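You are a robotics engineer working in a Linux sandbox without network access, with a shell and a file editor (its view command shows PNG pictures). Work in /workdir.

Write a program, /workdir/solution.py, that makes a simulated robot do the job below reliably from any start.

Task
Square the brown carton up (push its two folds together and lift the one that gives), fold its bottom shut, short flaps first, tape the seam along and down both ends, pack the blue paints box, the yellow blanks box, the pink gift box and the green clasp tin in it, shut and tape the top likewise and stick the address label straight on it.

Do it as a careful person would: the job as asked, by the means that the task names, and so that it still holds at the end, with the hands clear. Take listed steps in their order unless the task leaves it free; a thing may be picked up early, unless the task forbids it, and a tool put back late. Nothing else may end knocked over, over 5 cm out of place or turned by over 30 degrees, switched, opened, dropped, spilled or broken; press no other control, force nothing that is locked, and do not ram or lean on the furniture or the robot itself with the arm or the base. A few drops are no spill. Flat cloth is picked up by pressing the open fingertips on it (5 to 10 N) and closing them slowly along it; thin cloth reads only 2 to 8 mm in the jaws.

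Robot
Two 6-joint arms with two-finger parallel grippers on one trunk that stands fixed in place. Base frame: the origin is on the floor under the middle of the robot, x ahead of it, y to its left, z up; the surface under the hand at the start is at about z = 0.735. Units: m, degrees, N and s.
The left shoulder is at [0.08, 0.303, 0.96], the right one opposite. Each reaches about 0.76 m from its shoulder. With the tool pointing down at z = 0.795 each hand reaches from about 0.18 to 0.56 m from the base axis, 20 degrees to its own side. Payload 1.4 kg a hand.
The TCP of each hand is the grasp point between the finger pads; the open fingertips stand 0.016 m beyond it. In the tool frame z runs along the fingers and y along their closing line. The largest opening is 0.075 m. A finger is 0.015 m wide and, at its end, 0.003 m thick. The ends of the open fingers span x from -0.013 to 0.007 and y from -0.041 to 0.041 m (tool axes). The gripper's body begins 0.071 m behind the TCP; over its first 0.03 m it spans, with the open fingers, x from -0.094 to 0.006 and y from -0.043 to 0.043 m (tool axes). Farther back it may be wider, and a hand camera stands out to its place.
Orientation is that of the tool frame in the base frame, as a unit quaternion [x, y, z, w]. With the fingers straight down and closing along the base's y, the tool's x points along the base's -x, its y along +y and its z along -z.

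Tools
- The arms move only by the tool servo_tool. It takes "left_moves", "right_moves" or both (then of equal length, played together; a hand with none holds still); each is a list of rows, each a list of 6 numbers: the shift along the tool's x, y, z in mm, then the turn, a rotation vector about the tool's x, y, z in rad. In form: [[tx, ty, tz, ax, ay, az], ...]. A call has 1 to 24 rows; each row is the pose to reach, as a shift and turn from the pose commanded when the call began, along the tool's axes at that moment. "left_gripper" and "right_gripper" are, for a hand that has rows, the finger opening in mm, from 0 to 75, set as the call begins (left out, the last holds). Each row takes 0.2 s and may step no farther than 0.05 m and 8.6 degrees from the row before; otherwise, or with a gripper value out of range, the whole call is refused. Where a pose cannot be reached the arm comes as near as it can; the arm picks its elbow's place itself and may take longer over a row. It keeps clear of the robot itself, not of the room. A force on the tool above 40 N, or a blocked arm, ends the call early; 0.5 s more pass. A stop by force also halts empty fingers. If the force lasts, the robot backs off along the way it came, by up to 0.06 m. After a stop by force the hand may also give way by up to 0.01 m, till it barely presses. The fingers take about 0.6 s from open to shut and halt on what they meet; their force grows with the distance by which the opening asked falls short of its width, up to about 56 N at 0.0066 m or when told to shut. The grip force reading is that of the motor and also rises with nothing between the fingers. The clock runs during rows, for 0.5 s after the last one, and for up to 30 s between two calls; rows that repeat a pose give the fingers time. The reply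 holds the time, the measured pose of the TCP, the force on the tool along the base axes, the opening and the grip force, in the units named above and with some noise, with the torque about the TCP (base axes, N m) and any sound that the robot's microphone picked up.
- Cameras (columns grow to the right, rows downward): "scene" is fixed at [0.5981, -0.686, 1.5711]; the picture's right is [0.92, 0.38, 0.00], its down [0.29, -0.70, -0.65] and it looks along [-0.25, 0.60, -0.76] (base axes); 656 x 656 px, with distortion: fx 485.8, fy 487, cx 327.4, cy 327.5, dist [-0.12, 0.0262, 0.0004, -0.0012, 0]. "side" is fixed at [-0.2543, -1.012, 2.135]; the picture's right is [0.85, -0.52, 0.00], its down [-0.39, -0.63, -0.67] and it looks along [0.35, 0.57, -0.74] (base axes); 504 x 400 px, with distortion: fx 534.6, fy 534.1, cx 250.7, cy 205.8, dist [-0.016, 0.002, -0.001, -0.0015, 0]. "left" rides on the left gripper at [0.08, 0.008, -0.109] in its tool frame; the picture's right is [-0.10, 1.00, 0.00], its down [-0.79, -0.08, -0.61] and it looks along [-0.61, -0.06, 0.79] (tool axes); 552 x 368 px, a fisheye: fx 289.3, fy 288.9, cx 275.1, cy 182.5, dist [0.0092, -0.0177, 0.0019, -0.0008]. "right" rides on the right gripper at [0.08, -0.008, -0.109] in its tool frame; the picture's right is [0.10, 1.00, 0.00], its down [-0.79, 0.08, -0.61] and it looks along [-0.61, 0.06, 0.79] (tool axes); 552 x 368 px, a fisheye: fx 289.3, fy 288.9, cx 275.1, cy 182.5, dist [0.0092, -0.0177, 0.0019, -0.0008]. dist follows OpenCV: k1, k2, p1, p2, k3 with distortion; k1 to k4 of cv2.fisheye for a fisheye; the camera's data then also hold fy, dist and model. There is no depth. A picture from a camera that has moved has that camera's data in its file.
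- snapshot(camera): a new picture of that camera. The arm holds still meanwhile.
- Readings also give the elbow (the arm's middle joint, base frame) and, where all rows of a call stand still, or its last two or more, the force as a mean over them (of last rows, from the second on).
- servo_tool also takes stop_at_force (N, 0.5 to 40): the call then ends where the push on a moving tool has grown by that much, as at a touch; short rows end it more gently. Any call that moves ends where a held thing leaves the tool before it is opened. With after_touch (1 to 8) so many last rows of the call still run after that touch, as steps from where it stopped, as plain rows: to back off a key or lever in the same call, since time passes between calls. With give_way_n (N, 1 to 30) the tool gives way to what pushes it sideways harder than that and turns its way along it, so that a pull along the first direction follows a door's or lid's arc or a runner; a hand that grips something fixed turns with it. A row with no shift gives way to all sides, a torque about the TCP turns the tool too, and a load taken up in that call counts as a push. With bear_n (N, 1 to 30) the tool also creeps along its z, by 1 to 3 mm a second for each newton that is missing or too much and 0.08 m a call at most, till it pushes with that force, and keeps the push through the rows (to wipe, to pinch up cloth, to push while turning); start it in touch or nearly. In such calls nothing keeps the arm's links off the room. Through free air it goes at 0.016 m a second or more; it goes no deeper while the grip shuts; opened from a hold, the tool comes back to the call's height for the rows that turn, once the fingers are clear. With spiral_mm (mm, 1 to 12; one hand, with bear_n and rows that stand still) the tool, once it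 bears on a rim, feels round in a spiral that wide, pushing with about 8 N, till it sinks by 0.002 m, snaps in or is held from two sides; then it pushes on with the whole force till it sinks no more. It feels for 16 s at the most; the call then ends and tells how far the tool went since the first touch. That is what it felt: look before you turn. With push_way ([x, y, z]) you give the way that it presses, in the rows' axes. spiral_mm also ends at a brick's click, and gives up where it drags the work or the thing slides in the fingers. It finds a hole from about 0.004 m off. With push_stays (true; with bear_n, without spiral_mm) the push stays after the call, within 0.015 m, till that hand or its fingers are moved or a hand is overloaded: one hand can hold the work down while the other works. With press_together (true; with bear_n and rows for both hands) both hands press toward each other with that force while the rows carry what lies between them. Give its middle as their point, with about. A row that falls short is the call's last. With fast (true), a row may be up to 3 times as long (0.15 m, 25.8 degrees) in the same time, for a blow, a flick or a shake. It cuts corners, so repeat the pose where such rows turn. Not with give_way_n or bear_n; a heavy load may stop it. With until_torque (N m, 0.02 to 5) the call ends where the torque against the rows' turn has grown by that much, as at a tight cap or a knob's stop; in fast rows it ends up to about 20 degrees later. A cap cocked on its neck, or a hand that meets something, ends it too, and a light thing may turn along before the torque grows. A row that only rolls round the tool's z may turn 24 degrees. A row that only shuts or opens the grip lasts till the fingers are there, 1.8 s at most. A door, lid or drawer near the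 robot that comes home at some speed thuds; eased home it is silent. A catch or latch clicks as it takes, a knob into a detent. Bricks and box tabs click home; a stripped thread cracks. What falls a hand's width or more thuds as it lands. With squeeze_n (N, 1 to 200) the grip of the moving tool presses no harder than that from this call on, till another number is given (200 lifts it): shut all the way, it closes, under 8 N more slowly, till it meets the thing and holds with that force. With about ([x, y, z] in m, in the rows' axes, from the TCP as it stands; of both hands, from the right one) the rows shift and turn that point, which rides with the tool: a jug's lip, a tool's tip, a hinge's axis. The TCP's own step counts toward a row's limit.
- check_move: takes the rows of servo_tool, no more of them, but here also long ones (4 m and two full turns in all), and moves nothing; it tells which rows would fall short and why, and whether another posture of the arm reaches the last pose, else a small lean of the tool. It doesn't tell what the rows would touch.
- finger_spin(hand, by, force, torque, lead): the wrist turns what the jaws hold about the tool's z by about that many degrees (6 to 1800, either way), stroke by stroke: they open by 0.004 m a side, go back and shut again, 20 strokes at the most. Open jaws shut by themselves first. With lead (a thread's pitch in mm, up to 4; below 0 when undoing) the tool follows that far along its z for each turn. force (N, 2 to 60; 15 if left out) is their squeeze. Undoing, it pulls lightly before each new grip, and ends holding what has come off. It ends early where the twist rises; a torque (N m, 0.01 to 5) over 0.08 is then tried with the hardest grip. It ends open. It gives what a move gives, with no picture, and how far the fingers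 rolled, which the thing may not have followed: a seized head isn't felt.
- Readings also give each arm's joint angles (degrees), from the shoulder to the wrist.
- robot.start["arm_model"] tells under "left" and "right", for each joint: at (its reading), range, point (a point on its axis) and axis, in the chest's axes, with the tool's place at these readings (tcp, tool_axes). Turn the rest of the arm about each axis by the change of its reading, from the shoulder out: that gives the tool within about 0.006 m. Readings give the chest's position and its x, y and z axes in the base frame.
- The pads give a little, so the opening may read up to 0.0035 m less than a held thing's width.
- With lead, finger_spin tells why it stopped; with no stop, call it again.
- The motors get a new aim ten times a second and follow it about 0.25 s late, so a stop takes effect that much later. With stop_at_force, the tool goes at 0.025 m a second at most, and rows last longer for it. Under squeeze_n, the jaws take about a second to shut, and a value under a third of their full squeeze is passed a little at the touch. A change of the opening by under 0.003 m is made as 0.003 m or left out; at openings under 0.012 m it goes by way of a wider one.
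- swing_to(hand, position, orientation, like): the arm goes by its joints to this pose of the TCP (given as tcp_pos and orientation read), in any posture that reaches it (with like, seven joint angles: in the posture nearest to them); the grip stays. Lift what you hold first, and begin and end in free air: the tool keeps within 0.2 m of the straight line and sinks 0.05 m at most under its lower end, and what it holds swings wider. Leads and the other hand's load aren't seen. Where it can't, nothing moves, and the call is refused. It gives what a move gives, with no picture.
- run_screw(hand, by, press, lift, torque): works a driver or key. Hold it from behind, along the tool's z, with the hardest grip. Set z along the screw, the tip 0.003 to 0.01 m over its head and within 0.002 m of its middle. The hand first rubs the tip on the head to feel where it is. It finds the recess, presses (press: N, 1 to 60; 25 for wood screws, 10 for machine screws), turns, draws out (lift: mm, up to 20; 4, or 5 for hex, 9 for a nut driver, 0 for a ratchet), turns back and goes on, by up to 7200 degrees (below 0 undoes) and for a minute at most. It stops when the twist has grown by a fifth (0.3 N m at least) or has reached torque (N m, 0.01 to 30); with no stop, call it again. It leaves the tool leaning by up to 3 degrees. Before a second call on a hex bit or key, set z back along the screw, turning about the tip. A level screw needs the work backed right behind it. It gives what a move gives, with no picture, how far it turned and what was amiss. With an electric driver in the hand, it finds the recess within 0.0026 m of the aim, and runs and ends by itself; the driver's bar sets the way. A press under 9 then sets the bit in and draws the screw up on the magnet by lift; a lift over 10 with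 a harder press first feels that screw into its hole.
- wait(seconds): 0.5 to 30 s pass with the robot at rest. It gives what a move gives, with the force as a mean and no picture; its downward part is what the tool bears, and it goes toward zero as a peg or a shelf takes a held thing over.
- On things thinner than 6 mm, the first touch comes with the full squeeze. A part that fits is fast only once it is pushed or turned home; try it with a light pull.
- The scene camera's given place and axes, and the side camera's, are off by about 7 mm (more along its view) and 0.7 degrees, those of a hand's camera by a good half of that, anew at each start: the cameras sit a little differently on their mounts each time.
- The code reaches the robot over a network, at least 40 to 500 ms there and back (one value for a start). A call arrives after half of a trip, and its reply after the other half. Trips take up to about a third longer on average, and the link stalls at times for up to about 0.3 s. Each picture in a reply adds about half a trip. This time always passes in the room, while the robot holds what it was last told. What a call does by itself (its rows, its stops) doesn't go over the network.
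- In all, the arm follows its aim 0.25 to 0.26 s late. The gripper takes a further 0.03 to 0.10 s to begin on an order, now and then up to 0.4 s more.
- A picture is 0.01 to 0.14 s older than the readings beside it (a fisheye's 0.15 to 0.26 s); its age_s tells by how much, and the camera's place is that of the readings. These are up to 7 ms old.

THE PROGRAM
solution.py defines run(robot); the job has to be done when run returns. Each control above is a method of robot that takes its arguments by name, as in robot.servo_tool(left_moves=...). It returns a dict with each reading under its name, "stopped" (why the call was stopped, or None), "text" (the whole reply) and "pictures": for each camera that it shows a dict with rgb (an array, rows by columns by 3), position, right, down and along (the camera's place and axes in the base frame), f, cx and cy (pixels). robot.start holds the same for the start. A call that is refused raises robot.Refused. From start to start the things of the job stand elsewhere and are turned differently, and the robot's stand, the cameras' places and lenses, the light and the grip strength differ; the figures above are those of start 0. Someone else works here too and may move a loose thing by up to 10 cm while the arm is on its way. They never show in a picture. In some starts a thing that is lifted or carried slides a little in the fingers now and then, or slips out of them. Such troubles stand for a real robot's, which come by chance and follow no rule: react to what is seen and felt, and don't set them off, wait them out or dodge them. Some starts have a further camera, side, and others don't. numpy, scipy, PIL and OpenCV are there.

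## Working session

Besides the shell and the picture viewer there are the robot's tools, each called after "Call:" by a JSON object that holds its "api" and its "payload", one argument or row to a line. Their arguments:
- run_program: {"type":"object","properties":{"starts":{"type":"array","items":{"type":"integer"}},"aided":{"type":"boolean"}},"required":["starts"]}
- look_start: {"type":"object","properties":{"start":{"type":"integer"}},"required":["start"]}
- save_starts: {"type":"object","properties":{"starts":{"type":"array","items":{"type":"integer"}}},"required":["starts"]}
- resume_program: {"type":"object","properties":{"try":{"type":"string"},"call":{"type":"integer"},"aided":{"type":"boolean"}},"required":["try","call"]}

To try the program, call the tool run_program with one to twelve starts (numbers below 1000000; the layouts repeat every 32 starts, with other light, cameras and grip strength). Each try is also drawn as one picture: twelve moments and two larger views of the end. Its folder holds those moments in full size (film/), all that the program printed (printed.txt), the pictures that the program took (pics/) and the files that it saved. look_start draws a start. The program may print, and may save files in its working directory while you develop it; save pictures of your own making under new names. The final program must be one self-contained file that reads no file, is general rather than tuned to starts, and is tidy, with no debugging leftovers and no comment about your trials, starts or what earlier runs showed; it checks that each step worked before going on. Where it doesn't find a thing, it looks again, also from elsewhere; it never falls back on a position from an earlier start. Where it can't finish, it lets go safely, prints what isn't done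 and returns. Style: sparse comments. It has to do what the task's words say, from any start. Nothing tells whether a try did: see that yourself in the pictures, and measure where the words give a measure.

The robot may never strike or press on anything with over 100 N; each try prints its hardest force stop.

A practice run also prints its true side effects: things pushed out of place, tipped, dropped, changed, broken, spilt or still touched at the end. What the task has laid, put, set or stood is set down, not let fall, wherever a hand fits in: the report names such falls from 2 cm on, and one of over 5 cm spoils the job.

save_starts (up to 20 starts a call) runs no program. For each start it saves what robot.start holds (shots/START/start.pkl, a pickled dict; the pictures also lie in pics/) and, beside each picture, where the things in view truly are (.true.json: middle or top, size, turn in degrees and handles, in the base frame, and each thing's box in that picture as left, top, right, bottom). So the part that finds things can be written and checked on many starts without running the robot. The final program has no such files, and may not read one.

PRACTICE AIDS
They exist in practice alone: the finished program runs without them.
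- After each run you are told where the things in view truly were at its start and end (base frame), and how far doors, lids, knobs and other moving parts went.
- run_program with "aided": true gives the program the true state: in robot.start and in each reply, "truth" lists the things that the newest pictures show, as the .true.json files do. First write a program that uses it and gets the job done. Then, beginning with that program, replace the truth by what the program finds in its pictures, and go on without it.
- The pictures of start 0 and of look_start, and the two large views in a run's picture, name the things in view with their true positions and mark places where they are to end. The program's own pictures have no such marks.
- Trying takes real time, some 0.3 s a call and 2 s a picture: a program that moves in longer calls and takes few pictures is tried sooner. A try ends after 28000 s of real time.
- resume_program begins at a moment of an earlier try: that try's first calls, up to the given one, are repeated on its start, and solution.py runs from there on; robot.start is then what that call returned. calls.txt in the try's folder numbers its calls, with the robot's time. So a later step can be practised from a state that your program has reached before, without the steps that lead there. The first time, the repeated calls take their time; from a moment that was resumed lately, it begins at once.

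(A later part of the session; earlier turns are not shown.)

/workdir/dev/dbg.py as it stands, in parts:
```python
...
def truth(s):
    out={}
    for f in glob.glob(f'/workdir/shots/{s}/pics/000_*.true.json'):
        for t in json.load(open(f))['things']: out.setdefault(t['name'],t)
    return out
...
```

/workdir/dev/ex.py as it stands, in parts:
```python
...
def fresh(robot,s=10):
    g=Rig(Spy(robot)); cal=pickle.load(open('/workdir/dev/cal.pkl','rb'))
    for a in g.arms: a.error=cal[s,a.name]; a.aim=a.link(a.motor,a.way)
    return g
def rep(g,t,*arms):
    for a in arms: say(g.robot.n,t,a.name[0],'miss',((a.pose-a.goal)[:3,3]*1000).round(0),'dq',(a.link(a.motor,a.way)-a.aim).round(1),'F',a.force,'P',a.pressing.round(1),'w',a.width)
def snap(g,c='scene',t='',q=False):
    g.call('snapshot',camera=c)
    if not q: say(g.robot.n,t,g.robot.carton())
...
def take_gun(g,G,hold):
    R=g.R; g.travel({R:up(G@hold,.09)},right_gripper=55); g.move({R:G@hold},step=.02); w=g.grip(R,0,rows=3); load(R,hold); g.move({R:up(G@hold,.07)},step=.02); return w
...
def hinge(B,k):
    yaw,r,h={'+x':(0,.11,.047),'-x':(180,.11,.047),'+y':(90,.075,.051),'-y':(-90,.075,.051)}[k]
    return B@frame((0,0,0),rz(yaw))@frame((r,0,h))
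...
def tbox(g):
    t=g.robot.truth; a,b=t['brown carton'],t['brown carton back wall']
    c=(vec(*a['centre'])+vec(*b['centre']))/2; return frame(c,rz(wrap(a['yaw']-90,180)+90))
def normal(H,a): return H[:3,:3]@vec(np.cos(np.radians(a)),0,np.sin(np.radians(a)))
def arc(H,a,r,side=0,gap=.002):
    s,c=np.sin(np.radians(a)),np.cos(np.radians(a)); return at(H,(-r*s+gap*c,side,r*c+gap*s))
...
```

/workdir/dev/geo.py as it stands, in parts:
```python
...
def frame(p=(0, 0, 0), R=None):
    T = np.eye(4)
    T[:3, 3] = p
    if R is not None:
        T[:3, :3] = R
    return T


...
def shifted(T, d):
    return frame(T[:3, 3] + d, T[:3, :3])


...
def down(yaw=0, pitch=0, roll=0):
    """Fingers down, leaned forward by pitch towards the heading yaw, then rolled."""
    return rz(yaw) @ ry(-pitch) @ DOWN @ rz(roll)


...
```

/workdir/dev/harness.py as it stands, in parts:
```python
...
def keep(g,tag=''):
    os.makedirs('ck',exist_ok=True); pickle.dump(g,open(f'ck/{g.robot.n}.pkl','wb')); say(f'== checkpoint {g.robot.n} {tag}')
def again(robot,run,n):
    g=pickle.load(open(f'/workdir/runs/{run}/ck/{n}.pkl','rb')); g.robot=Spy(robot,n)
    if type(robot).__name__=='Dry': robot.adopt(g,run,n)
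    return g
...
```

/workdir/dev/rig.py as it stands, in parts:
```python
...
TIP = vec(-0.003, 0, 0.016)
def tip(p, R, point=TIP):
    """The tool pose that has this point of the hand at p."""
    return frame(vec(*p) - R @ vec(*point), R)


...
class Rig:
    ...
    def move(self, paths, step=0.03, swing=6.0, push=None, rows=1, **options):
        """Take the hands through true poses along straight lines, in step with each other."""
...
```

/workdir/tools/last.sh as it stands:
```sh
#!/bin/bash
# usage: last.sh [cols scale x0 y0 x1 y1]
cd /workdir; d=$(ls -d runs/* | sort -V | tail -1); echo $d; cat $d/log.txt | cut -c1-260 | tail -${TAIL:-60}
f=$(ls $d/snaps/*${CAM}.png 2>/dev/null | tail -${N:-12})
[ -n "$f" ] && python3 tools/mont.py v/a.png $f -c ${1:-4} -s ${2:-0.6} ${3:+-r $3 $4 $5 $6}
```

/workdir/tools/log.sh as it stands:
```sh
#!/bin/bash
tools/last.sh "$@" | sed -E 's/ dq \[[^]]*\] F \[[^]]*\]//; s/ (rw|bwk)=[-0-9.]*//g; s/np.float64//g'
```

Call:
{"api": "resume_program", "payload": {
  "try": "034_start10",
  "call": 116,
  "aided": true
}}

```text
start 10: the program ran to its end; ended at 156 s after 8 calls; force stops 0; side effects: order is still touched; order right bottom is still touched; order front bottom is still touched; picture: runs/035_start10/film.png
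truly, at the start (base frame, m): brown carton middle [0.423, 0.124, 0.737], turned -90.0 degrees; blue paints box middle [0.332, 0.482, 0.754], turned -51.0 degrees; brown carton inside top [0.378, 0.124, 0.813], turned -90.0 degrees; yellow blanks box middle [0.291, 0.311, 0.752], turned 64.0 degrees; pink gift box middle [0.424, 0.381, 0.749], turned 3.0 degrees; green clasp tin middle [0.391, -0.422, 0.752], turned -113.0 degrees; address label middle [0.558, 0.384, 0.81], turned -90.0 degrees; brown carton back bottom flap middle [0.334, -0.026, 0.746], turned to 0.0 degrees (shut 90.0, open 0.0); brown carton back wall middle [0.423, -0.026, 0.746], turned to 178.0 degrees (shut 90.0, open 0.0); brown carton right wall middle [0.423, -0.061, 0.739], turned to 2.0 degrees (shut 90.0, open 0.0); brown carton front bottom flap middle [0.334, 0.124, 0.737], turned to 0.0 degrees (shut 90.0, open 0.0); brown carton left bottom flap middle [0.338, 0.159, 0.743], turned to 0.0 degrees (shut 90.0, open 0.0); brown carton back top flap middle [0.512, -0.026, 0.746], turned to 0.0 degrees (shut 90.0, open 0.0); brown carton left wall middle [0.423, 0.159, 0.743], turned to 2.0 degrees (shut 90.0, open 0.0); red tape gun middle [0.446, -0.252, 0.764], turned 2.0 degrees; brown carton front top flap middle [0.512, 0.124, 0.737], turned to 0.0 degrees (shut 90.0, open 0.0)
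truly, at the end (base frame, m): brown carton middle [0.466, 0.042, 0.861], turned 122.0 degrees; blue paints box middle [0.332, 0.482, 0.754], turned -51.0 degrees; brown carton inside top [0.401, 0.001, 0.906], turned 122.0 degrees; yellow blanks box middle [0.291, 0.311, 0.752], turned 64.0 degrees; pink gift box middle [0.424, 0.381, 0.749], turned 3.0 degrees; green clasp tin middle [0.391, -0.422, 0.752], turned -113.0 degrees; address label middle [0.558, 0.384, 0.81], turned -90.0 degrees; brown carton right bottom flap middle [0.358, 0.067, 0.898], turned to 106.1 degrees (shut 90.0, open 0.0); brown carton front bottom flap middle [0.445, 0.029, 0.941], turned to 41.9 degrees (shut 90.0, open 0.0); brown carton right wall middle [0.339, 0.098, 0.862], turned to 87.4 degrees (shut 90.0, open 0.0); brown carton back bottom flap middle [0.359, -0.018, 0.935], turned to 53.1 degrees (shut 90.0, open 0.0); brown carton left bottom flap middle [0.44, -0.057, 0.906], turned to 94.3 degrees (shut 90.0, open 0.0); brown carton left wall middle [0.459, -0.091, 0.862], turned to 87.4 degrees (shut 90.0, open 0.0); brown carton back wall middle [0.333, -0.035, 0.862], turned to 92.6 degrees (shut 90.0, open 0.0); brown carton right top flap middle [0.339, 0.098, 0.777], turned to -0.0 degrees (shut 90.0, open 0.0); brown carton front top flap middle [0.465, 0.042, 0.773], turned to 1.0 degrees (shut 90.0, open 0.0)
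truly, parts that move: brown carton back bottom flap turns from 90 (shut) to 0 (open) degrees: 0 at the start, 0 to 90.7 on the way, 53.1 at the end; brown carton back wall turns from 90 (shut) to 0 (open) degrees: 178 at the start, 89.7 to 178 on the way, 92.6 at the end; brown carton right wall turns from 90 (shut) to 0 (open) degrees: 2 at the start, 2 to 90.3 on the way, 87.4 at the end; brown carton front bottom flap turns from 90 (shut) to 0 (open) degrees: 0 at the start, 0 to 72.2 on the way, 41.9 at the end; brown carton left bottom flap turns from 90 (shut) to 0 (open) degrees: 0 at the start, 0 to 94.6 on the way, 94.3 at the end; brown carton back top flap turns from 90 (shut) to 0 (open) degrees: 0 at the start, -0.2 to 5.1 on the way, 3.4 at the end; brown carton left wall turns from 90 (shut) to 0 (open) degrees: 2 at the start, 2 to 90.3 on the way, 87.4 at the end; brown carton front top flap turns from 90 (shut) to 0 (open) degrees: 0 at the start, -1.2 to 1.2 on the way, 1 at the end
```

```bash
cd /workdir; N=3 CAM=scene tools/log.sh 3 0.9 140 110 560 560 | sed 's/array//g; s/ lbf=9[0-9.]* / /; s/ rbf=9[0-9.]*//'
```

```text
runs/035_start10
118  C[0.472, 0.045, 0.861] y124 t90 bbfk=53.4 fbf=39.5 lw=90.3
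118 up l miss [-1.  7.  1.] P [ 0.9 -1.4 -0.9] w 0.0446
119 6 l miss [ 2.  7. -4.] P [-0.3 -0.6 -4.9] w 0.0452
120  C[0.471, 0.042, 0.861] y125 t90 bbfk=53.3 fbf=44.2 lw=88.4
121 15 l miss [ 7. 12. -2.] P [ -0.4  -0.7 -13.8] w 0.0446
122  C[0.47, 0.042, 0.861] y125 t90 bbfk=53.2 fbf=36.9 lw=88.1
123 20 l miss [  0.  18. -17.] P [ -2.1   0.7 -14.4] w 0.0475
124  C[0.466, 0.042, 0.861] y122 t90 bbfk=53.1 fbf=41.9 lw=87.4 rbf=106.1
== checkpoint 124 
real time 9
```

View /workdir/v/a.png

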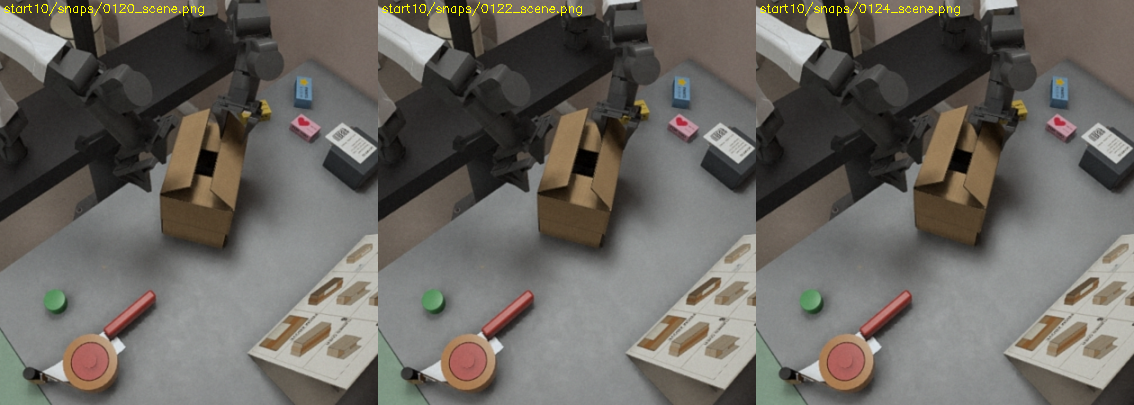

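```bash
cd /workdir; cat > solution.py <<'E'
import sys; sys.path.insert(0,'/workdir/dev')
from ex import *
@guarded
def run(robot):
    g=again(robot,'031_start10',97); L,R=g.arms; O=vec(0,0,0); Z=vec(0,0,1)
    B=tbox(g); H={R:hinge(B,'+y'),L:hinge(B,'-y')}; Y=B[:3,1]
    def far(a,tw,w=0,gap=0,r=.05,lean=55): return tip(arc(H[L],a,r,.068,gap),B[:3,:3]@rx(-tw)@down(180,lean),(-.003,w/2,.016))
    g.move({L:far(0,0)},rows=3,left_gripper=0)
    g.move({L:[far(b,b+3) for b in range(10,61,10)]+[far(48,48),far(35,35)]},step=.008,swing=5,push={L:-Z*1}); L.contact=vec(-.003,.02,.016)
    g.move({L:far(35,0,.04,.002,.055)},swing=5,left_gripper=40); snap(g); B=tbox(g); H[L]=hinge(B,'-y')
    for a,F in ((55,4),(72,6.5),(90,8.5)):
        g.move({L:far(a,0,.04,.002,.055)},step=.008,push={L:-normal(H[L],a)*F}); rep(g,a,L,R); snap(g)
    L.contact=TIP; g.move({R:R.goal,L:L.goal},rows=3,push={L:-Z*19,R:O})
    g.move({R:shifted(R.goal,(-.02,-.10,.06))}); rep(g,'hold',L); snap(g); keep(g)
    if g.robot.truth['brown carton front bottom flap']['now']<80: return
    G=frame((0.55,-0.40,0.764),rz(-82)); V=frame((-0.052,-0.021,-0.006),down(180))
    g.move({R:frame((.33,-.25,.95),down(0,20))})
    say(take_gun(g,G,V)); snap(g); keep(g)
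E
python3 tools/dry.py
```

```text
dry seconds 14.200000000000001
```

Call:
{"api": "resume_program", "payload": {
  "try": "031_start10",
  "call": 97,
  "aided": true
}}

```text
start 10: the program ran to its end; ended at 147 s after 13 calls; force stops 0; side effects: order back bottom is still touched; order front bottom is still touched; picture: runs/036_start10/film.png
truly, at the start (base frame, m): brown carton middle [0.423, 0.124, 0.737], turned -90.0 degrees; blue paints box middle [0.332, 0.482, 0.754], turned -51.0 degrees; brown carton inside top [0.378, 0.124, 0.813], turned -90.0 degrees; yellow blanks box middle [0.291, 0.311, 0.752], turned 64.0 degrees; pink gift box middle [0.424, 0.381, 0.749], turned 3.0 degrees; green clasp tin middle [0.391, -0.422, 0.752], turned -113.0 degrees; address label middle [0.558, 0.384, 0.81], turned -90.0 degrees; brown carton back bottom flap middle [0.334, -0.026, 0.746], turned to 0.0 degrees (shut 90.0, open 0.0); brown carton back wall middle [0.423, -0.026, 0.746], turned to 178.0 degrees (shut 90.0, open 0.0); brown carton right wall middle [0.423, -0.061, 0.739], turned to 2.0 degrees (shut 90.0, open 0.0); brown carton front bottom flap middle [0.334, 0.124, 0.737], turned to 0.0 degrees (shut 90.0, open 0.0); brown carton left bottom flap middle [0.338, 0.159, 0.743], turned to 0.0 degrees (shut 90.0, open 0.0); brown carton back top flap middle [0.512, -0.026, 0.746], turned to 0.0 degrees (shut 90.0, open 0.0); brown carton left wall middle [0.423, 0.159, 0.743], turned to 2.0 degrees (shut 90.0, open 0.0); red tape gun middle [0.446, -0.252, 0.764], turned 2.0 degrees; brown carton front top flap middle [0.512, 0.124, 0.737], turned to 0.0 degrees (shut 90.0, open 0.0)
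truly, at the end (base frame, m): brown carton middle [0.506, 0.039, 0.861], turned 118.0 degrees; blue paints box middle [0.332, 0.482, 0.754], turned -51.0 degrees; brown carton inside top [0.438, 0.003, 0.906], turned 118.0 degrees; yellow blanks box middle [0.291, 0.311, 0.752], turned 64.0 degrees; pink gift box middle [0.424, 0.381, 0.749], turned 3.0 degrees; green clasp tin middle [0.391, -0.422, 0.752], turned -113.0 degrees; address label middle [0.558, 0.384, 0.81], turned -90.0 degrees; brown carton right bottom flap middle [0.406, 0.066, 0.905], turned to 95.2 degrees (shut 90.0, open 0.0); brown carton front bottom flap middle [0.474, 0.021, 0.922], turned to 75.0 degrees (shut 90.0, open 0.0); brown carton back bottom flap middle [0.406, -0.02, 0.916], turned to 83.9 degrees (shut 90.0, open 0.0); brown carton right wall middle [0.387, 0.099, 0.861], turned to 91.6 degrees (shut 90.0, open 0.0); brown carton left bottom flap middle [0.473, -0.065, 0.905], turned to 94.6 degrees (shut 90.0, open 0.0); brown carton back wall middle [0.373, -0.038, 0.861], turned to 88.4 degrees (shut 90.0, open 0.0); brown carton left wall middle [0.492, -0.098, 0.861], turned to 91.6 degrees (shut 90.0, open 0.0); brown carton right top flap middle [0.387, 0.099, 0.777], turned to -0.0 degrees (shut 90.0, open 0.0); brown carton front top flap middle [0.505, 0.038, 0.773], turned to 1.3 degrees (shut 90.0, open 0.0)
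truly, parts that move: brown carton back bottom flap turns from 90 (shut) to 0 (open) degrees: 0 at the start, 0 to 90.6 on the way, 83.9 at the end; brown carton back wall turns from 90 (shut) to 0 (open) degrees: 178 at the start, 88.3 to 178 on the way, 88.4 at the end; brown carton right wall turns from 90 (shut) to 0 (open) degrees: 2 at the start, 2 to 91.7 on the way, 91.6 at the end; brown carton front bottom flap turns from 90 (shut) to 0 (open) degrees: 0 at the start, 0 to 90.5 on the way, 75 at the end; brown carton left bottom flap turns from 90 (shut) to 0 (open) degrees: 0 at the start, 0 to 95.4 on the way, 94.6 at the end; brown carton back top flap turns from 90 (shut) to 0 (open) degrees: 0 at the start, -0.2 to 2.7 on the way, 1.3 at the end; brown carton left wall turns from 90 (shut) to 0 (open) degrees: 2 at the start, 2 to 91.7 on the way, 91.6 at the end; brown carton front top flap turns from 90 (shut) to 0 (open) degrees: 0 at the start, 0 to 1.3 on the way, 1.3 at the end
```

```bash
cd /workdir; N=3 CAM=scene tools/log.sh 3 0.9 140 110 560 560 | sed 's/array//g; s/ lbf=9[0-9.]* / /; s/ rbf=9[0-9.]*//'
```

```text
runs/036_start10
101  C[0.509, 0.036, 0.861] y116 t90 bbfk=90.5 fbf=30.6 lw=91.7
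102 55 l miss [11.  5.  2.] P [-4.4 -1.6 -2.8] w 0.04
102 55 r miss [-0.  5.  6.] P [  3.    1.6 -14.1] w 0.0695
103  C[0.504, 0.038, 0.861] y118 t90 bbfk=90.5 btfk=2.6 fbf=43.4 lw=91.7
104 72 l miss [11.  5.  7.] P [-2.5 -2.6 -7.3] w 0.0398
104 72 r miss [-0.  5.  6.] P [  3.1   1.7 -14.2] w 0.0697
105  C[0.504, 0.038, 0.861] y118 t90 bbfk=90.5 btfk=2.7 fbf=60.9 lw=91.7
106 90 l miss [ 9. -1.  4.] P [-2.2  0.9 -7.4] w 0.0394
106 90 r miss [-0.  5.  5.] P [  2.9   1.5 -13.9] w 0.0697
107  C[0.504, 0.038, 0.861] y118 t90 bbfk=90.5 btfk=2.7 fbf=90.5 lw=91.6
  [108] servo_tool stopped in row 3 (left hand): the arm was blocked (hand on something outside); the commanded pose is now the measured one []
109 hold l miss [ 6. -3.  6.] P [-1.2  1.1 -0.2] w 0.0396
110  C[0.506, 0.039, 0.861] y118 t90 bbfk=83.9 fbf=75.1 lw=91.6
== checkpoint 110 
real time 24
```

View /workdir/v/a.png

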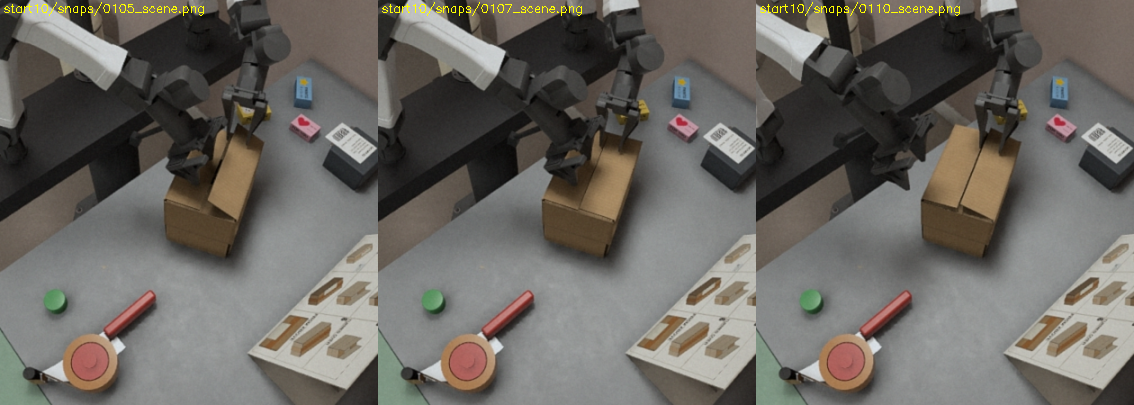

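```bash
cd /workdir; ls; wc -l dev/*.py tools/*; cat dev/geo.py dev/rig.py
```

```text
dev
pics
runs
shots
solution.py
start0
tools
v
   28 dev/dbg.py
   81 dev/ex.py
  132 dev/geo.py
   52 dev/harness.py
   50 dev/kin.py
   50 dev/plan.py
  201 dev/rig.py
   36 dev/rig0.py
   70 dev/see0.py
   22 tools/dry.py
    5 tools/last.sh
    2 tools/log.sh
   22 tools/maps.py
   21 tools/mont.py
    7 tools/tru.py
  779 total
import numpy as np
import cv2
from scipy.spatial.transform import Rotation as Rot


def vec(*a):
    return np.array(a, float)


def unit(v):
    return np.asarray(v, float) / np.linalg.norm(v)


def frame(p=(0, 0, 0), R=None):
    T = np.eye(4)
    T[:3, 3] = p
    if R is not None:
        T[:3, :3] = R
    return T


def turn(axis, deg):
    return Rot.from_rotvec(unit(axis) * np.radians(deg)).as_matrix()


def rx(deg):
    return turn((1, 0, 0), deg)


def ry(deg):
    return turn((0, 1, 0), deg)


def rz(deg):
    return turn((0, 0, 1), deg)


def inv(T):
    return frame(-T[:3, :3].T @ T[:3, 3], T[:3, :3].T)


def at(T, p):
    return np.asarray(p, float) @ T[:3, :3].T + T[:3, 3]


def rotvec(R):
    return Rot.from_matrix(R).as_rotvec()


def twist(x):
    return frame(x[:3], Rot.from_rotvec(x[3:6]).as_matrix())


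def shifted(T, d):
    return frame(T[:3, 3] + d, T[:3, :3])


def blend(A, B, s):
    w = rotvec(A[:3, :3].T @ B[:3, :3])
    return frame(A[:3, 3] * (1 - s) + B[:3, 3] * s, A[:3, :3] @ Rot.from_rotvec(w * s).as_matrix())


def apart(A, B):
    return np.linalg.norm(A[:3, 3] - B[:3, 3]), np.degrees(np.linalg.norm(rotvec(A[:3, :3].T @ B[:3, :3])))


def wrap(deg, period=360):
    return (deg + period / 2) % period - period / 2


def heading(v):
    return np.degrees(np.arctan2(v[1], v[0]))


DOWN = np.diag([-1.0, 1.0, -1.0])


def down(yaw=0, pitch=0, roll=0):
    """Fingers down, leaned forward by pitch towards the heading yaw, then rolled."""
    return rz(yaw) @ ry(-pitch) @ DOWN @ rz(roll)


class View:
    """One picture with its lens and pose."""

    def __init__(self, pic, name=''):
        self.name, self.rgb = name, np.ascontiguousarray(pic['rgb'])
        axes = np.column_stack([pic['right'], pic['down'], pic['along']])
        self.T = frame(pic['position'], Rot.from_matrix(axes).as_matrix())
        self.f = vec(pic['f'], pic.get('fy', pic['f']))
        self.c = vec(pic['cx'], pic['cy'])
        self.k = np.array(pic.get('dist', np.zeros(5)), float)
        self.fisheye = pic.get('model') == 'fisheye'
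        self.h, self.w = self.rgb.shape[:2]

    def lens(self, P):
        k = self.k
        if self.fisheye:
            r = np.hypot(P[..., 0], P[..., 1]) + 1e-12
            t = np.arctan2(r, P[..., 2])
            u = np.minimum(t, 1.4) ** 2
            s = t * (1 + u * (k[0] + u * (k[1] + u * (k[2] + u * k[3])))) / r
            return P[..., :2] * s[..., None] * self.f + self.c
        z = np.maximum(P[..., 2], 1e-3)
        x, y = P[..., 0] / z, P[..., 1] / z
        u = np.minimum(x * x + y * y, 1.5)
        s = 1 + u * (k[0] + u * (k[1] + u * k[4]))
        xd = x * s + 2 * k[2] * x * y + k[3] * (u + 2 * x * x)
        yd = y * s + k[2] * (u + 2 * y * y) + 2 * k[3] * x * y
        return np.stack([xd, yd], -1) * self.f + self.c

    def pixel(self, P, T=None):
        return self.lens(at(inv(self.T if T is None else T), P))

    def local_ray(self, uv):
        uv = np.asarray(uv, float)
        m = (uv - self.c) / self.f
        for _ in range(12):
            if self.fisheye:
                t = np.linalg.norm(m, axis=-1, keepdims=True) + 1e-12
                d = np.concatenate([m * np.sin(t) / t, np.cos(t)], -1)
            else:
                d = np.concatenate([m, np.ones_like(m[..., :1])], -1)
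            m = m + (uv - self.lens(d)) / self.f
        return d / np.linalg.norm(d, axis=-1, keepdims=True)

    def ray(self, uv):
        return self.local_ray(uv) @ self.T[:3, :3].T

    def ground(self, uv, z):
        d = self.ray(uv)
        return self.T[:3, 3] + d * ((z - self.T[2, 3]) / np.minimum(d[..., 2], -1e-3))[..., None]
from kin import *

TABLE = 0.735
DRAG = vec(0.3, 1.4, 1.15, 1.8, 1.6, 2.2)
STIFF = np.radians(vec(80, 80, 80, 10, 10, 10))
SAG = vec(0, 0, -0.3, 0.45, 0, 0)
ERROR_MEAN = np.r_[np.zeros(6), 0.25, 0.15, 0.1, 0.5, 0.5, 1.0, np.zeros(2), np.zeros(5), np.zeros(6)]
ERROR_SPREAD = np.r_[1.0, 1.5, 1.5, 3, 2, 4, 0.15, 0.12, 0.1, 0.35, 0.3, 0.6, 0.8, 0.5, 7, 6, 3, 0.5, 1.0, 4, 4, 4, 0.35, 0.35, 0.35]
MM_DEG = np.r_[[1e-3] * 3, [np.pi / 180] * 3]
TIP = vec(-0.003, 0, 0.016)


def tip(p, R, point=TIP):
    """The tool pose that has this point of the hand at p."""
    return frame(vec(*p) - R @ vec(*point), R)


class Failure(Exception):
    pass


class Arm:
    """An arm's commanded pose and a model of where its hand truly is.

    error holds joint offsets, backlash, wrist droop, the base's misplacement and the camera's.
    """

    weight, heavy = 0.0, np.zeros(3)

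    def __init__(self, name, side, reading):
        self.name, self.side = name, side
        self.error = ERROR_MEAN.copy()
        self.way, self.trim = np.zeros(6), np.zeros(6)
        self.push, self.contact = np.zeros(3), vec(0, 0, 0.016)
        self.note(reading)
        self.sent = self.read
        self.aim = self.link(self.motor, self.way)

    def note(self, r):
        self.read = frame(r[self.name + '_tcp_pos'], Rot.from_quat(r[self.name + '_orientation']).as_matrix())
        self.motor = joints_of(self.side, r[self.name + '_joint angles'])
        self.width = r[self.name + '_grip_width']
        self.force = vec(*r[self.name + '_ft_force'])

    def droop(self, q, e):
        _, P, A = forward(self.side, q)
        heavy = at(forward(self.side, q)[0], (-0.044, 0, -0.11))
        load = np.cross(heavy - P[3:5], (0, 0, -1))
        return np.r_[0, 0, 0, e[12:14] * np.tanh((load * A[3:5]).sum(1) / 0.02), 0]

    def stand(self, e):
        B = frame((0.06, 0.3 * self.side, 0.96))
        return B @ twist(np.r_[e[14:19], 0] * MM_DEG) @ inv(B)

    def link(self, motor, way, e=None):
        e = self.error if e is None else e
        return motor + e[:6] - e[6:12] * way + self.droop(motor, e)

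    def hand(self, motor, way, e=None):
        e = self.error if e is None else e
        return self.stand(e) @ forward(self.side, self.link(motor, way, e))[0]

    @property
    def pose(self):
        return self.hand(self.motor, self.way)

    @property
    def goal(self):
        return self.stand(self.error) @ forward(self.side, self.aim)[0]

    def angles(self, T):
        return inverse(self.side, inv(self.stand(self.error)) @ T)[0]

    def room(self, T):
        q, room = inverse(self.side, inv(self.stand(self.error)) @ T)
        q = q - self.error[:6]
        return min(room + 3, (q - LOW - DRAG).min(), (HIGH - DRAG - q).min(), inverse(self.side, forward(self.side, q)[0])[1] + 3)

    def within(self, T, margin=3):
        """The pose, leaned about the fingertips as little as it takes to be in reach."""
        end = at(T, TIP)
        across = rz(heading(end - (0.06, 0.3 * self.side, 0))) @ vec(0, -1, 0)
        for lean in [0] + [k * s for k in range(3, 64, 3) for s in (1, -1)]:
            S = tip(end, turn(across, lean) @ T[:3, :3])
            if self.room(S) >= margin:
                return S
        return T

    def lever(self, q, point=None):
        return jacobian(self.side, q, at(forward(self.side, q)[0], self.contact if point is None else point))[:3]

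    def sag(self, q):
        return SAG + self.lever(q, self.heavy)[2] * self.weight / STIFF

    @property
    def pressing(self):
        """The force that the hand puts on what it touches, reckoned from how far the joints are held back."""
        torque = (inverse(self.side, self.sent)[0] - self.motor - self.sag(self.motor) - DRAG * self.way) * STIFF
        weight = 1 / (DRAG * STIFF + 0.1)
        return np.linalg.lstsq(self.lever(self.motor).T * weight[:, None], torque * weight, rcond=None)[0]

    def order(self, q, push=None, ease=1.0):
        """The pose to command so that the links come to q against friction and backlash, and push with that force."""
        self.push = self.push if push is None else push
        self.way = np.clip(self.way + (q - self.aim) / 0.25, -1, 1)
        self.aim = q
        e = self.error
        motor = q - e[:6] - self.droop(q - e[:6], e)
        motor += (e[6:12] + DRAG) * self.way * ease + self.sag(q) + self.trim
        motor += self.lever(q).T @ self.push / STIFF
        return forward(self.side, np.clip(motor, LOW - 1, HIGH + 1))[0]


class Rig:
    def __init__(self, robot):
        self.robot = robot
        self.L, self.R = Arm('left', 1, robot.start), Arm('right', -1, robot.start)
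        self.arms = (self.L, self.R)
        self.cameras = [c for c in ('scene', 'side') if c in robot.start['pictures']]

    def call(self, name, **args):
        r = getattr(self.robot, name)(**args)
        if 'left_tcp_pos' in r:
            for arm in self.arms:
                arm.note(r)
        return r

    def send(self, orders, **options):
        """Play commanded poses, given for each arm in lists of equal length."""
        rows = {arm: [] for arm in orders}
        for i in range(len(next(iter(orders.values())))):
            last = {arm: rows[arm][-1] if rows[arm] else arm.sent for arm in orders}
            n = 1 + int(max(np.max(np.divide(apart(last[arm], orders[arm][i]), (0.047, 8.2))) for arm in orders))
            for arm in orders:
                rows[arm] += [blend(last[arm], orders[arm][i], (k + 1) / n) for k in range(n)]
        total = len(next(iter(rows.values())))
        size = int(np.ceil(total / np.ceil(total / 24)))
        for first in range(0, total, size):
            args = dict(options)
            for arm in rows:
                part = rows[arm][first:first + size]
                steps = [inv(arm.sent) @ T for T in part]
                args[arm.name + '_moves'] = [np.r_[S[:3, 3] * 1000, rotvec(S[:3, :3])].tolist() for S in steps]
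                arm.sent = part[-1]
            r = self.call('servo_tool', **args)
            if r['stopped'] or 'out of reach' in r['text']:
                for arm in rows:
                    self.lost(arm, r)
                return False
        return True

    def lost(self, arm, r):
        arm.way = np.zeros(6)
        arm.sent, arm.aim = arm.read, arm.link(arm.motor, arm.way)

    def move(self, paths, step=0.03, swing=6.0, push=None, rows=1, **options):
        """Take the hands through true poses along straight lines, in step with each other."""
        paths = {arm: np.reshape(path, (-1, 4, 4)) for arm, path in paths.items()}
        dense = {arm: [arm.goal] for arm in paths}
        for i in range(max(map(len, paths.values()))):
            ends = {arm: (dense[arm][-1], path[min(i, len(path) - 1)]) for arm, path in paths.items()}
            n = max(rows, 1 + int(max(np.max(np.divide(apart(*ends[arm]), (step, swing))) for arm in paths) - 1e-6))
            for arm in paths:
                dense[arm] += [blend(*ends[arm], (k + 1) / n) for k in range(n)]
        for arm in paths:
            if min(arm.room(T) for T in dense[arm][1:]) < min(-2.5, arm.room(dense[arm][0]) - 0.5):
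                raise Failure(f'the {arm.name} hand cannot reach there')
        orders = {}
        for arm in paths:
            forces = np.linspace(arm.push, (push or {}).get(arm, arm.push), len(dense[arm]))
            orders[arm] = [arm.order(arm.angles(T), F) for T, F in zip(dense[arm][1:], forces[1:])]
        return self.send(orders, **options)

    def travel(self, goals, pace=7.0, **options):
        """Take the hands to true poses by their joints."""
        ends = {arm: (arm.aim, arm.angles(T)) for arm, T in goals.items()}
        n = 1 + int(max(np.max(np.abs(b - a) / vec(0.7, 0.7, 0.8, 1, 1, 1.1)) for a, b in ends.values()) / pace)
        return self.send({arm: [arm.order(a + (b - a) * (k + 1) / n) for k in range(n)] for arm, (a, b) in ends.items()}, **options)

    def settle(self, *arms, tolerance=0.0025, tries=3):
        """Nudge free hands until their readings agree with their goals."""
        for _ in range(tries):
            orders = {}
            for arm in arms:
                off, turned = apart(arm.pose, arm.goal)
                if off > tolerance or turned > tolerance * 500:
                    miss = arm.aim - arm.link(arm.motor, arm.way)
                    miss *= np.abs(miss) > vec(0.12, 0.12, 0.15, 0.25, 0.3, 0.5)
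                    ahead = miss * arm.way > 0
                    arm.way = np.where(miss == 0, arm.way, np.sign(miss))
                    arm.trim = np.where(ahead, arm.trim + miss, np.where(miss == 0, arm.trim, 0))
                    orders[arm] = [arm.order(arm.aim)]
            if not orders:
                break
            self.send(orders)
        for arm in arms:
            arm.trim = arm.trim * 0.5

    def grip(self, arm, mm, squeeze=200, rows=1):
        self.send({arm: [arm.sent] * rows}, **{arm.name + '_gripper': mm, 'squeeze_n': squeeze})
        return arm.width
```

```bash
cd /workdir; cat dev/ex.py dev/harness.py; cat solution.py
```

```text
from rig import *; from harness import *
def fresh(robot,s=10):
    g=Rig(Spy(robot)); cal=pickle.load(open('/workdir/dev/cal.pkl','rb'))
    for a in g.arms: a.error=cal[s,a.name]; a.aim=a.link(a.motor,a.way)
    return g
def rep(g,t,*arms):
    for a in arms: say(g.robot.n,t,a.name[0],'miss',((a.pose-a.goal)[:3,3]*1000).round(0),'dq',(a.link(a.motor,a.way)-a.aim).round(1),'F',a.force,'P',a.pressing.round(1),'w',a.width)
def snap(g,c='scene',t='',q=False):
    g.call('snapshot',camera=c)
    if not q: say(g.robot.n,t,g.robot.carton())
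ROLLER=vec(0.14,-0.05,0)
def gun_at(P,s,beta):
    sv=rz(s)@vec(1,0,0); b=np.radians(beta); X=-(np.cos(b)*sv+np.sin(b)*vec(0,0,1)); Z=-np.cross(sv,(0,0,1)); R=np.column_stack([X,np.cross(Z,X),Z])
    return frame(vec(*P)-R@ROLLER,R)
def aimcam(arm,eye,target,best=True):
    side=arm.side; M=frame((0.08,0.008*side,-0.109),Rot.from_matrix(np.column_stack([(-.1*side,1,0),(-.79,-.08*side,-.61),(-.61,-.06*side,.79)])).as_matrix())
    z=unit(vec(*target)-vec(*eye)); x=unit(np.cross(z,(0.001,0,1))); c=[frame(eye,np.column_stack([x,np.cross(z,x),z])@rz(r))@inv(M) for r in range(-180,180,15)]
    return c
def tr(g,n):
    t=g.robot.truth.get(n); say(g.robot.n,n,{k:v for k,v in t.items() if k not in('name','box')} if t else None)
def look_from(g,arm,target,dirs,dist,off=(0,-22)):
    """best reachable tool pose whose camera looks at target from one of dirs"""
    side=arm.side; M=frame((0.08,0.008*side,-0.109),Rot.from_matrix(np.column_stack([(-.1*side,1,0),(-.79,-.08*side,-.61),(-.61,-.06*side,.79)])).as_matrix())
    best=None
    for d in dirs:
        z=-unit(d); x=unit(np.cross(z,(0.01,0.02,1))); eye=vec(*target)-z*dist
        for r in range(-180,180,10):
            T=frame(eye,np.column_stack([x,np.cross(z,x),z])@rz(r)@rx(off[1]))@inv(M)
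            low=min(at(T,p)[2] for p in ((0,0,.016),(-.094,.05,-.07),(-.094,-.05,-.07),(.1,0,-.1)))
            sc=min(arm.room(T),15)+min(0,low-0.83)*1000-np.abs(arm.angles(T)-arm.aim).max()*.02
            if best is None or sc>best[0]: best=(sc,T)
    return best
def mount(side): return frame((0.08,0.008*side,-0.109),Rot.from_matrix(np.column_stack([(-.1*side,1,0),(-.79,-.08*side,-.61),(-.61,-.06*side,.79)])).as_matrix())
def handview(g,arm):
    r=g.call('snapshot',camera=arm.name); v=View(r['pictures'][arm.name],arm.name)
    v.T=arm.pose@inv(arm.read)@v.T@twist(arm.error[19:25]*MM_DEG); pickle.dump(v,open(f'snaps/{g.robot.n:04d}_view.pkl','wb')); return v
up=lambda T,h:shifted(T,(0,0,h))
ROLLER=vec(0.142,-0.05,0)
GN=frame((-0.08,-0.021,-0.006),down(0)); GV=frame((-0.04,-0.021,-0.006),down(180))
def load(arm,hold):
    if hold is None: arm.weight=0; arm.contact=vec(0,0,0.016)
    else: arm.weight=4.6; arm.heavy=at(inv(hold),(0.02,-0.005,0)); arm.contact=at(inv(hold),ROLLER)
def take_gun(g,G,hold):
    R=g.R; g.travel({R:up(G@hold,.09)},right_gripper=55); g.move({R:G@hold},step=.02); w=g.grip(R,0,rows=3); load(R,hold); g.move({R:up(G@hold,.07)},step=.02); return w
def lay_gun(g,G,hold):
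    R=g.R; g.move({R:up(G@hold,.003)},step=.015); load(R,None); g.move({R:G@hold},rows=2); g.grip(R,55,rows=2); g.move({R:up(G@hold,.09)})
def cpose(g):
    t=g.robot.truth['brown carton']; return frame((*t['centre'][:2],TABLE),rz(t['yaw']+90))
def tilt(g):
    t=g.robot.truth; o=[]
    for n in ('brown carton','brown carton inside','brown carton back wall'):
        if n in t and t[n]['n']==g.robot.n: o.append({k:v for k,v in t[n].items() if k in('centre','top','yaw','tilt','axis','foot_top_z')})
    say('   ',o)
def box_at(x,y,s,z=0.127): return frame((x,y,TABLE+z),rz(s))
def hinge(B,k):
    yaw,r,h={'+x':(0,.11,.047),'-x':(180,.11,.047),'+y':(90,.075,.051),'-y':(-90,.075,.051)}[k]
    return B@frame((0,0,0),rz(yaw))@frame((r,0,h))
def on_flap(H,a,r,side,lean,fwd,back,gap=.004):
    """closed fingertips on a flap at angle a; back=+-1: hinge y direction that the camera looks from"""
    d=vec(-np.sin(np.radians(a)),0,np.cos(np.radians(a))); n=vec(d[2],0,-d[0])
    R=ry(lean)@down(-90*back,fwd)
    return H@tip(r*d+gap*n+vec(0,side*back,0),R)
def tbox(g):
    t=g.robot.truth; a,b=t['brown carton'],t['brown carton back wall']
    c=(vec(*a['centre'])+vec(*b['centre']))/2; return frame(c,rz(wrap(a['yaw']-90,180)+90))
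def normal(H,a): return H[:3,:3]@vec(np.cos(np.radians(a)),0,np.sin(np.radians(a)))
def arc(H,a,r,side=0,gap=.002):
    s,c=np.sin(np.radians(a)),np.cos(np.radians(a)); return at(H,(-r*s+gap*c,side,r*c+gap*s))
def flap_angle(H,arm):
    p=at(inv(H),at(arm.pose,arm.contact)); return np.degrees(np.arctan2(-p[0],p[2])),np.hypot(p[0],p[2])
def fold_pair(g,H,pose,F,target,step=15,look=False):
    F={k:F for k in H}; a=10
    for _ in range(24):
        g.move({k:pose(k,a) for k in H},step=.008,rows=2,push={k:-normal(H[k],a-4)*F[k] for k in H})
        got={k:flap_angle(H[k],k) for k in H}; say(g.robot.n,round(a),[(round(F[k],1),round(got[k][0]),round(got[k][1]*1000),k.pressing.round(0)) for k in H])
        if look: snap(g)
        for k in H: F[k]=float(np.clip(F[k]+np.clip((a-got[k][0])*.14,-1.5,1.5),2,12))
        mean=np.mean([v[0] for v in got.values()])
        if a>=target and mean>target-8: return True
        a=min(target,max(a,min(a,mean+3)+step))
    return False
import pickle, os, sys, time, traceback
import numpy as np
np.set_printoptions(precision=3,suppress=True,linewidth=200)
_log=None
def say(*a):
    global _log
    if _log is None: _log=open('log.txt','w')
    print(*a,file=_log,flush=True)
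class Spy:
    """Counts calls, logs replies and keeps the newest truth."""
    def __init__(s,robot,n=0):
        s._r=robot; s.start=robot.start; s.Refused=robot.Refused; s.n=n; s.truth={}; s.log=[]; s._take(robot.start)
    def _take(s,r):
        for t in r.get('truth') or []: s.truth[t['name']]=dict(t,n=s.n)
    def __getattr__(s,name):
        if name.startswith('__'): raise AttributeError(name)
        f=getattr(s._r,name)
        def g(**k):
            r=f(**k); s.n+=1; s._take(r); s.last=r
            s.log.append((s.n,name,{a:b for a,b in k.items() if not a.endswith('moves')},{a:b for a,b in r.items() if a!='pictures'}))
            extra=[l for l in r['text'].split('\n') if not l.startswith(('clock','left_','right_','chest','left joints','right joints','stops so far','stopped in row'))]
            if name!='snapshot' and (extra or r.get('stopped')): say('  [%d]'%s.n,name,r.get('stopped'),extra)
            if name=='snapshot':
                import cv2
                os.makedirs('snaps',exist_ok=True); c=k['camera']; p=r['pictures'][c]
                pickle.dump((p,r.get('truth')),open(f'snaps/{s.n:04d}_{c}.pkl','wb')); cv2.imwrite(f'snaps/{s.n:04d}_{c}.png',p['rgb'][:,:,::-1])
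            return r
        return g
    def __getstate__(s): return {}
    def __setstate__(s,d): pass
    def carton(s):
        o=[]
        for k,t in s.truth.items():
            if 'carton' in k and t['n']>=s.n-2:
                k=k.replace('brown carton','').strip()
                if 'now' in t: abs(t['now'])>2.5 and o.append(''.join(w[0] for w in k.split())+('k' if k.startswith('back') else '')+'=%g'%t['now'])
                elif not k: o.append('C%s y%g t%g'%(t['centre'],t['yaw'],t['tilt']))
                else: pass
        return ' '.join(sorted(o))
def keep(g,tag=''):
    os.makedirs('ck',exist_ok=True); pickle.dump(g,open(f'ck/{g.robot.n}.pkl','wb')); say(f'== checkpoint {g.robot.n} {tag}')
def again(robot,run,n):
    g=pickle.load(open(f'/workdir/runs/{run}/ck/{n}.pkl','rb')); g.robot=Spy(robot,n)
    if type(robot).__name__=='Dry': robot.adopt(g,run,n)
    return g
def guarded(f):
    def run(robot):
        t=time.time()
        try: f(robot)
        except Exception: say(traceback.format_exc()); print('EXC',traceback.format_exc()[-600 if type(robot).__name__=='Dry' else -90:])
        say('real time',round(time.time()-t))
    return run
import sys; sys.path.insert(0,'/workdir/dev')
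from ex import *
@guarded
def run(robot):
    g=again(robot,'031_start10',97); L,R=g.arms; O=vec(0,0,0); Z=vec(0,0,1)
    B=tbox(g); H={R:hinge(B,'+y'),L:hinge(B,'-y')}; Y=B[:3,1]
    def far(a,tw,w=0,gap=0,r=.05,lean=55): return tip(arc(H[L],a,r,.068,gap),B[:3,:3]@rx(-tw)@down(180,lean),(-.003,w/2,.016))
    g.move({L:far(0,0)},rows=3,left_gripper=0)
    g.move({L:[far(b,b+3) for b in range(10,61,10)]+[far(48,48),far(35,35)]},step=.008,swing=5,push={L:-Z*1}); L.contact=vec(-.003,.02,.016)
    g.move({L:far(35,0,.04,.002,.055)},swing=5,left_gripper=40); snap(g); B=tbox(g); H[L]=hinge(B,'-y')
    for a,F in ((55,4),(72,6.5),(90,8.5)):
        g.move({L:far(a,0,.04,.002,.055)},step=.008,push={L:-normal(H[L],a)*F}); rep(g,a,L,R); snap(g)
    L.contact=TIP; g.move({R:R.goal,L:L.goal},rows=3,push={L:-Z*19,R:O})
    g.move({R:shifted(R.goal,(-.02,-.10,.06))}); rep(g,'hold',L); snap(g); keep(g)
    if g.robot.truth['brown carton front bottom flap']['now']<80: return
    G=frame((0.55,-0.40,0.764),rz(-82)); V=frame((-0.052,-0.021,-0.006),down(180))
    g.move({R:frame((.33,-.25,.95),down(0,20))})
    say(take_gun(g,G,V)); snap(g); keep(g)
```

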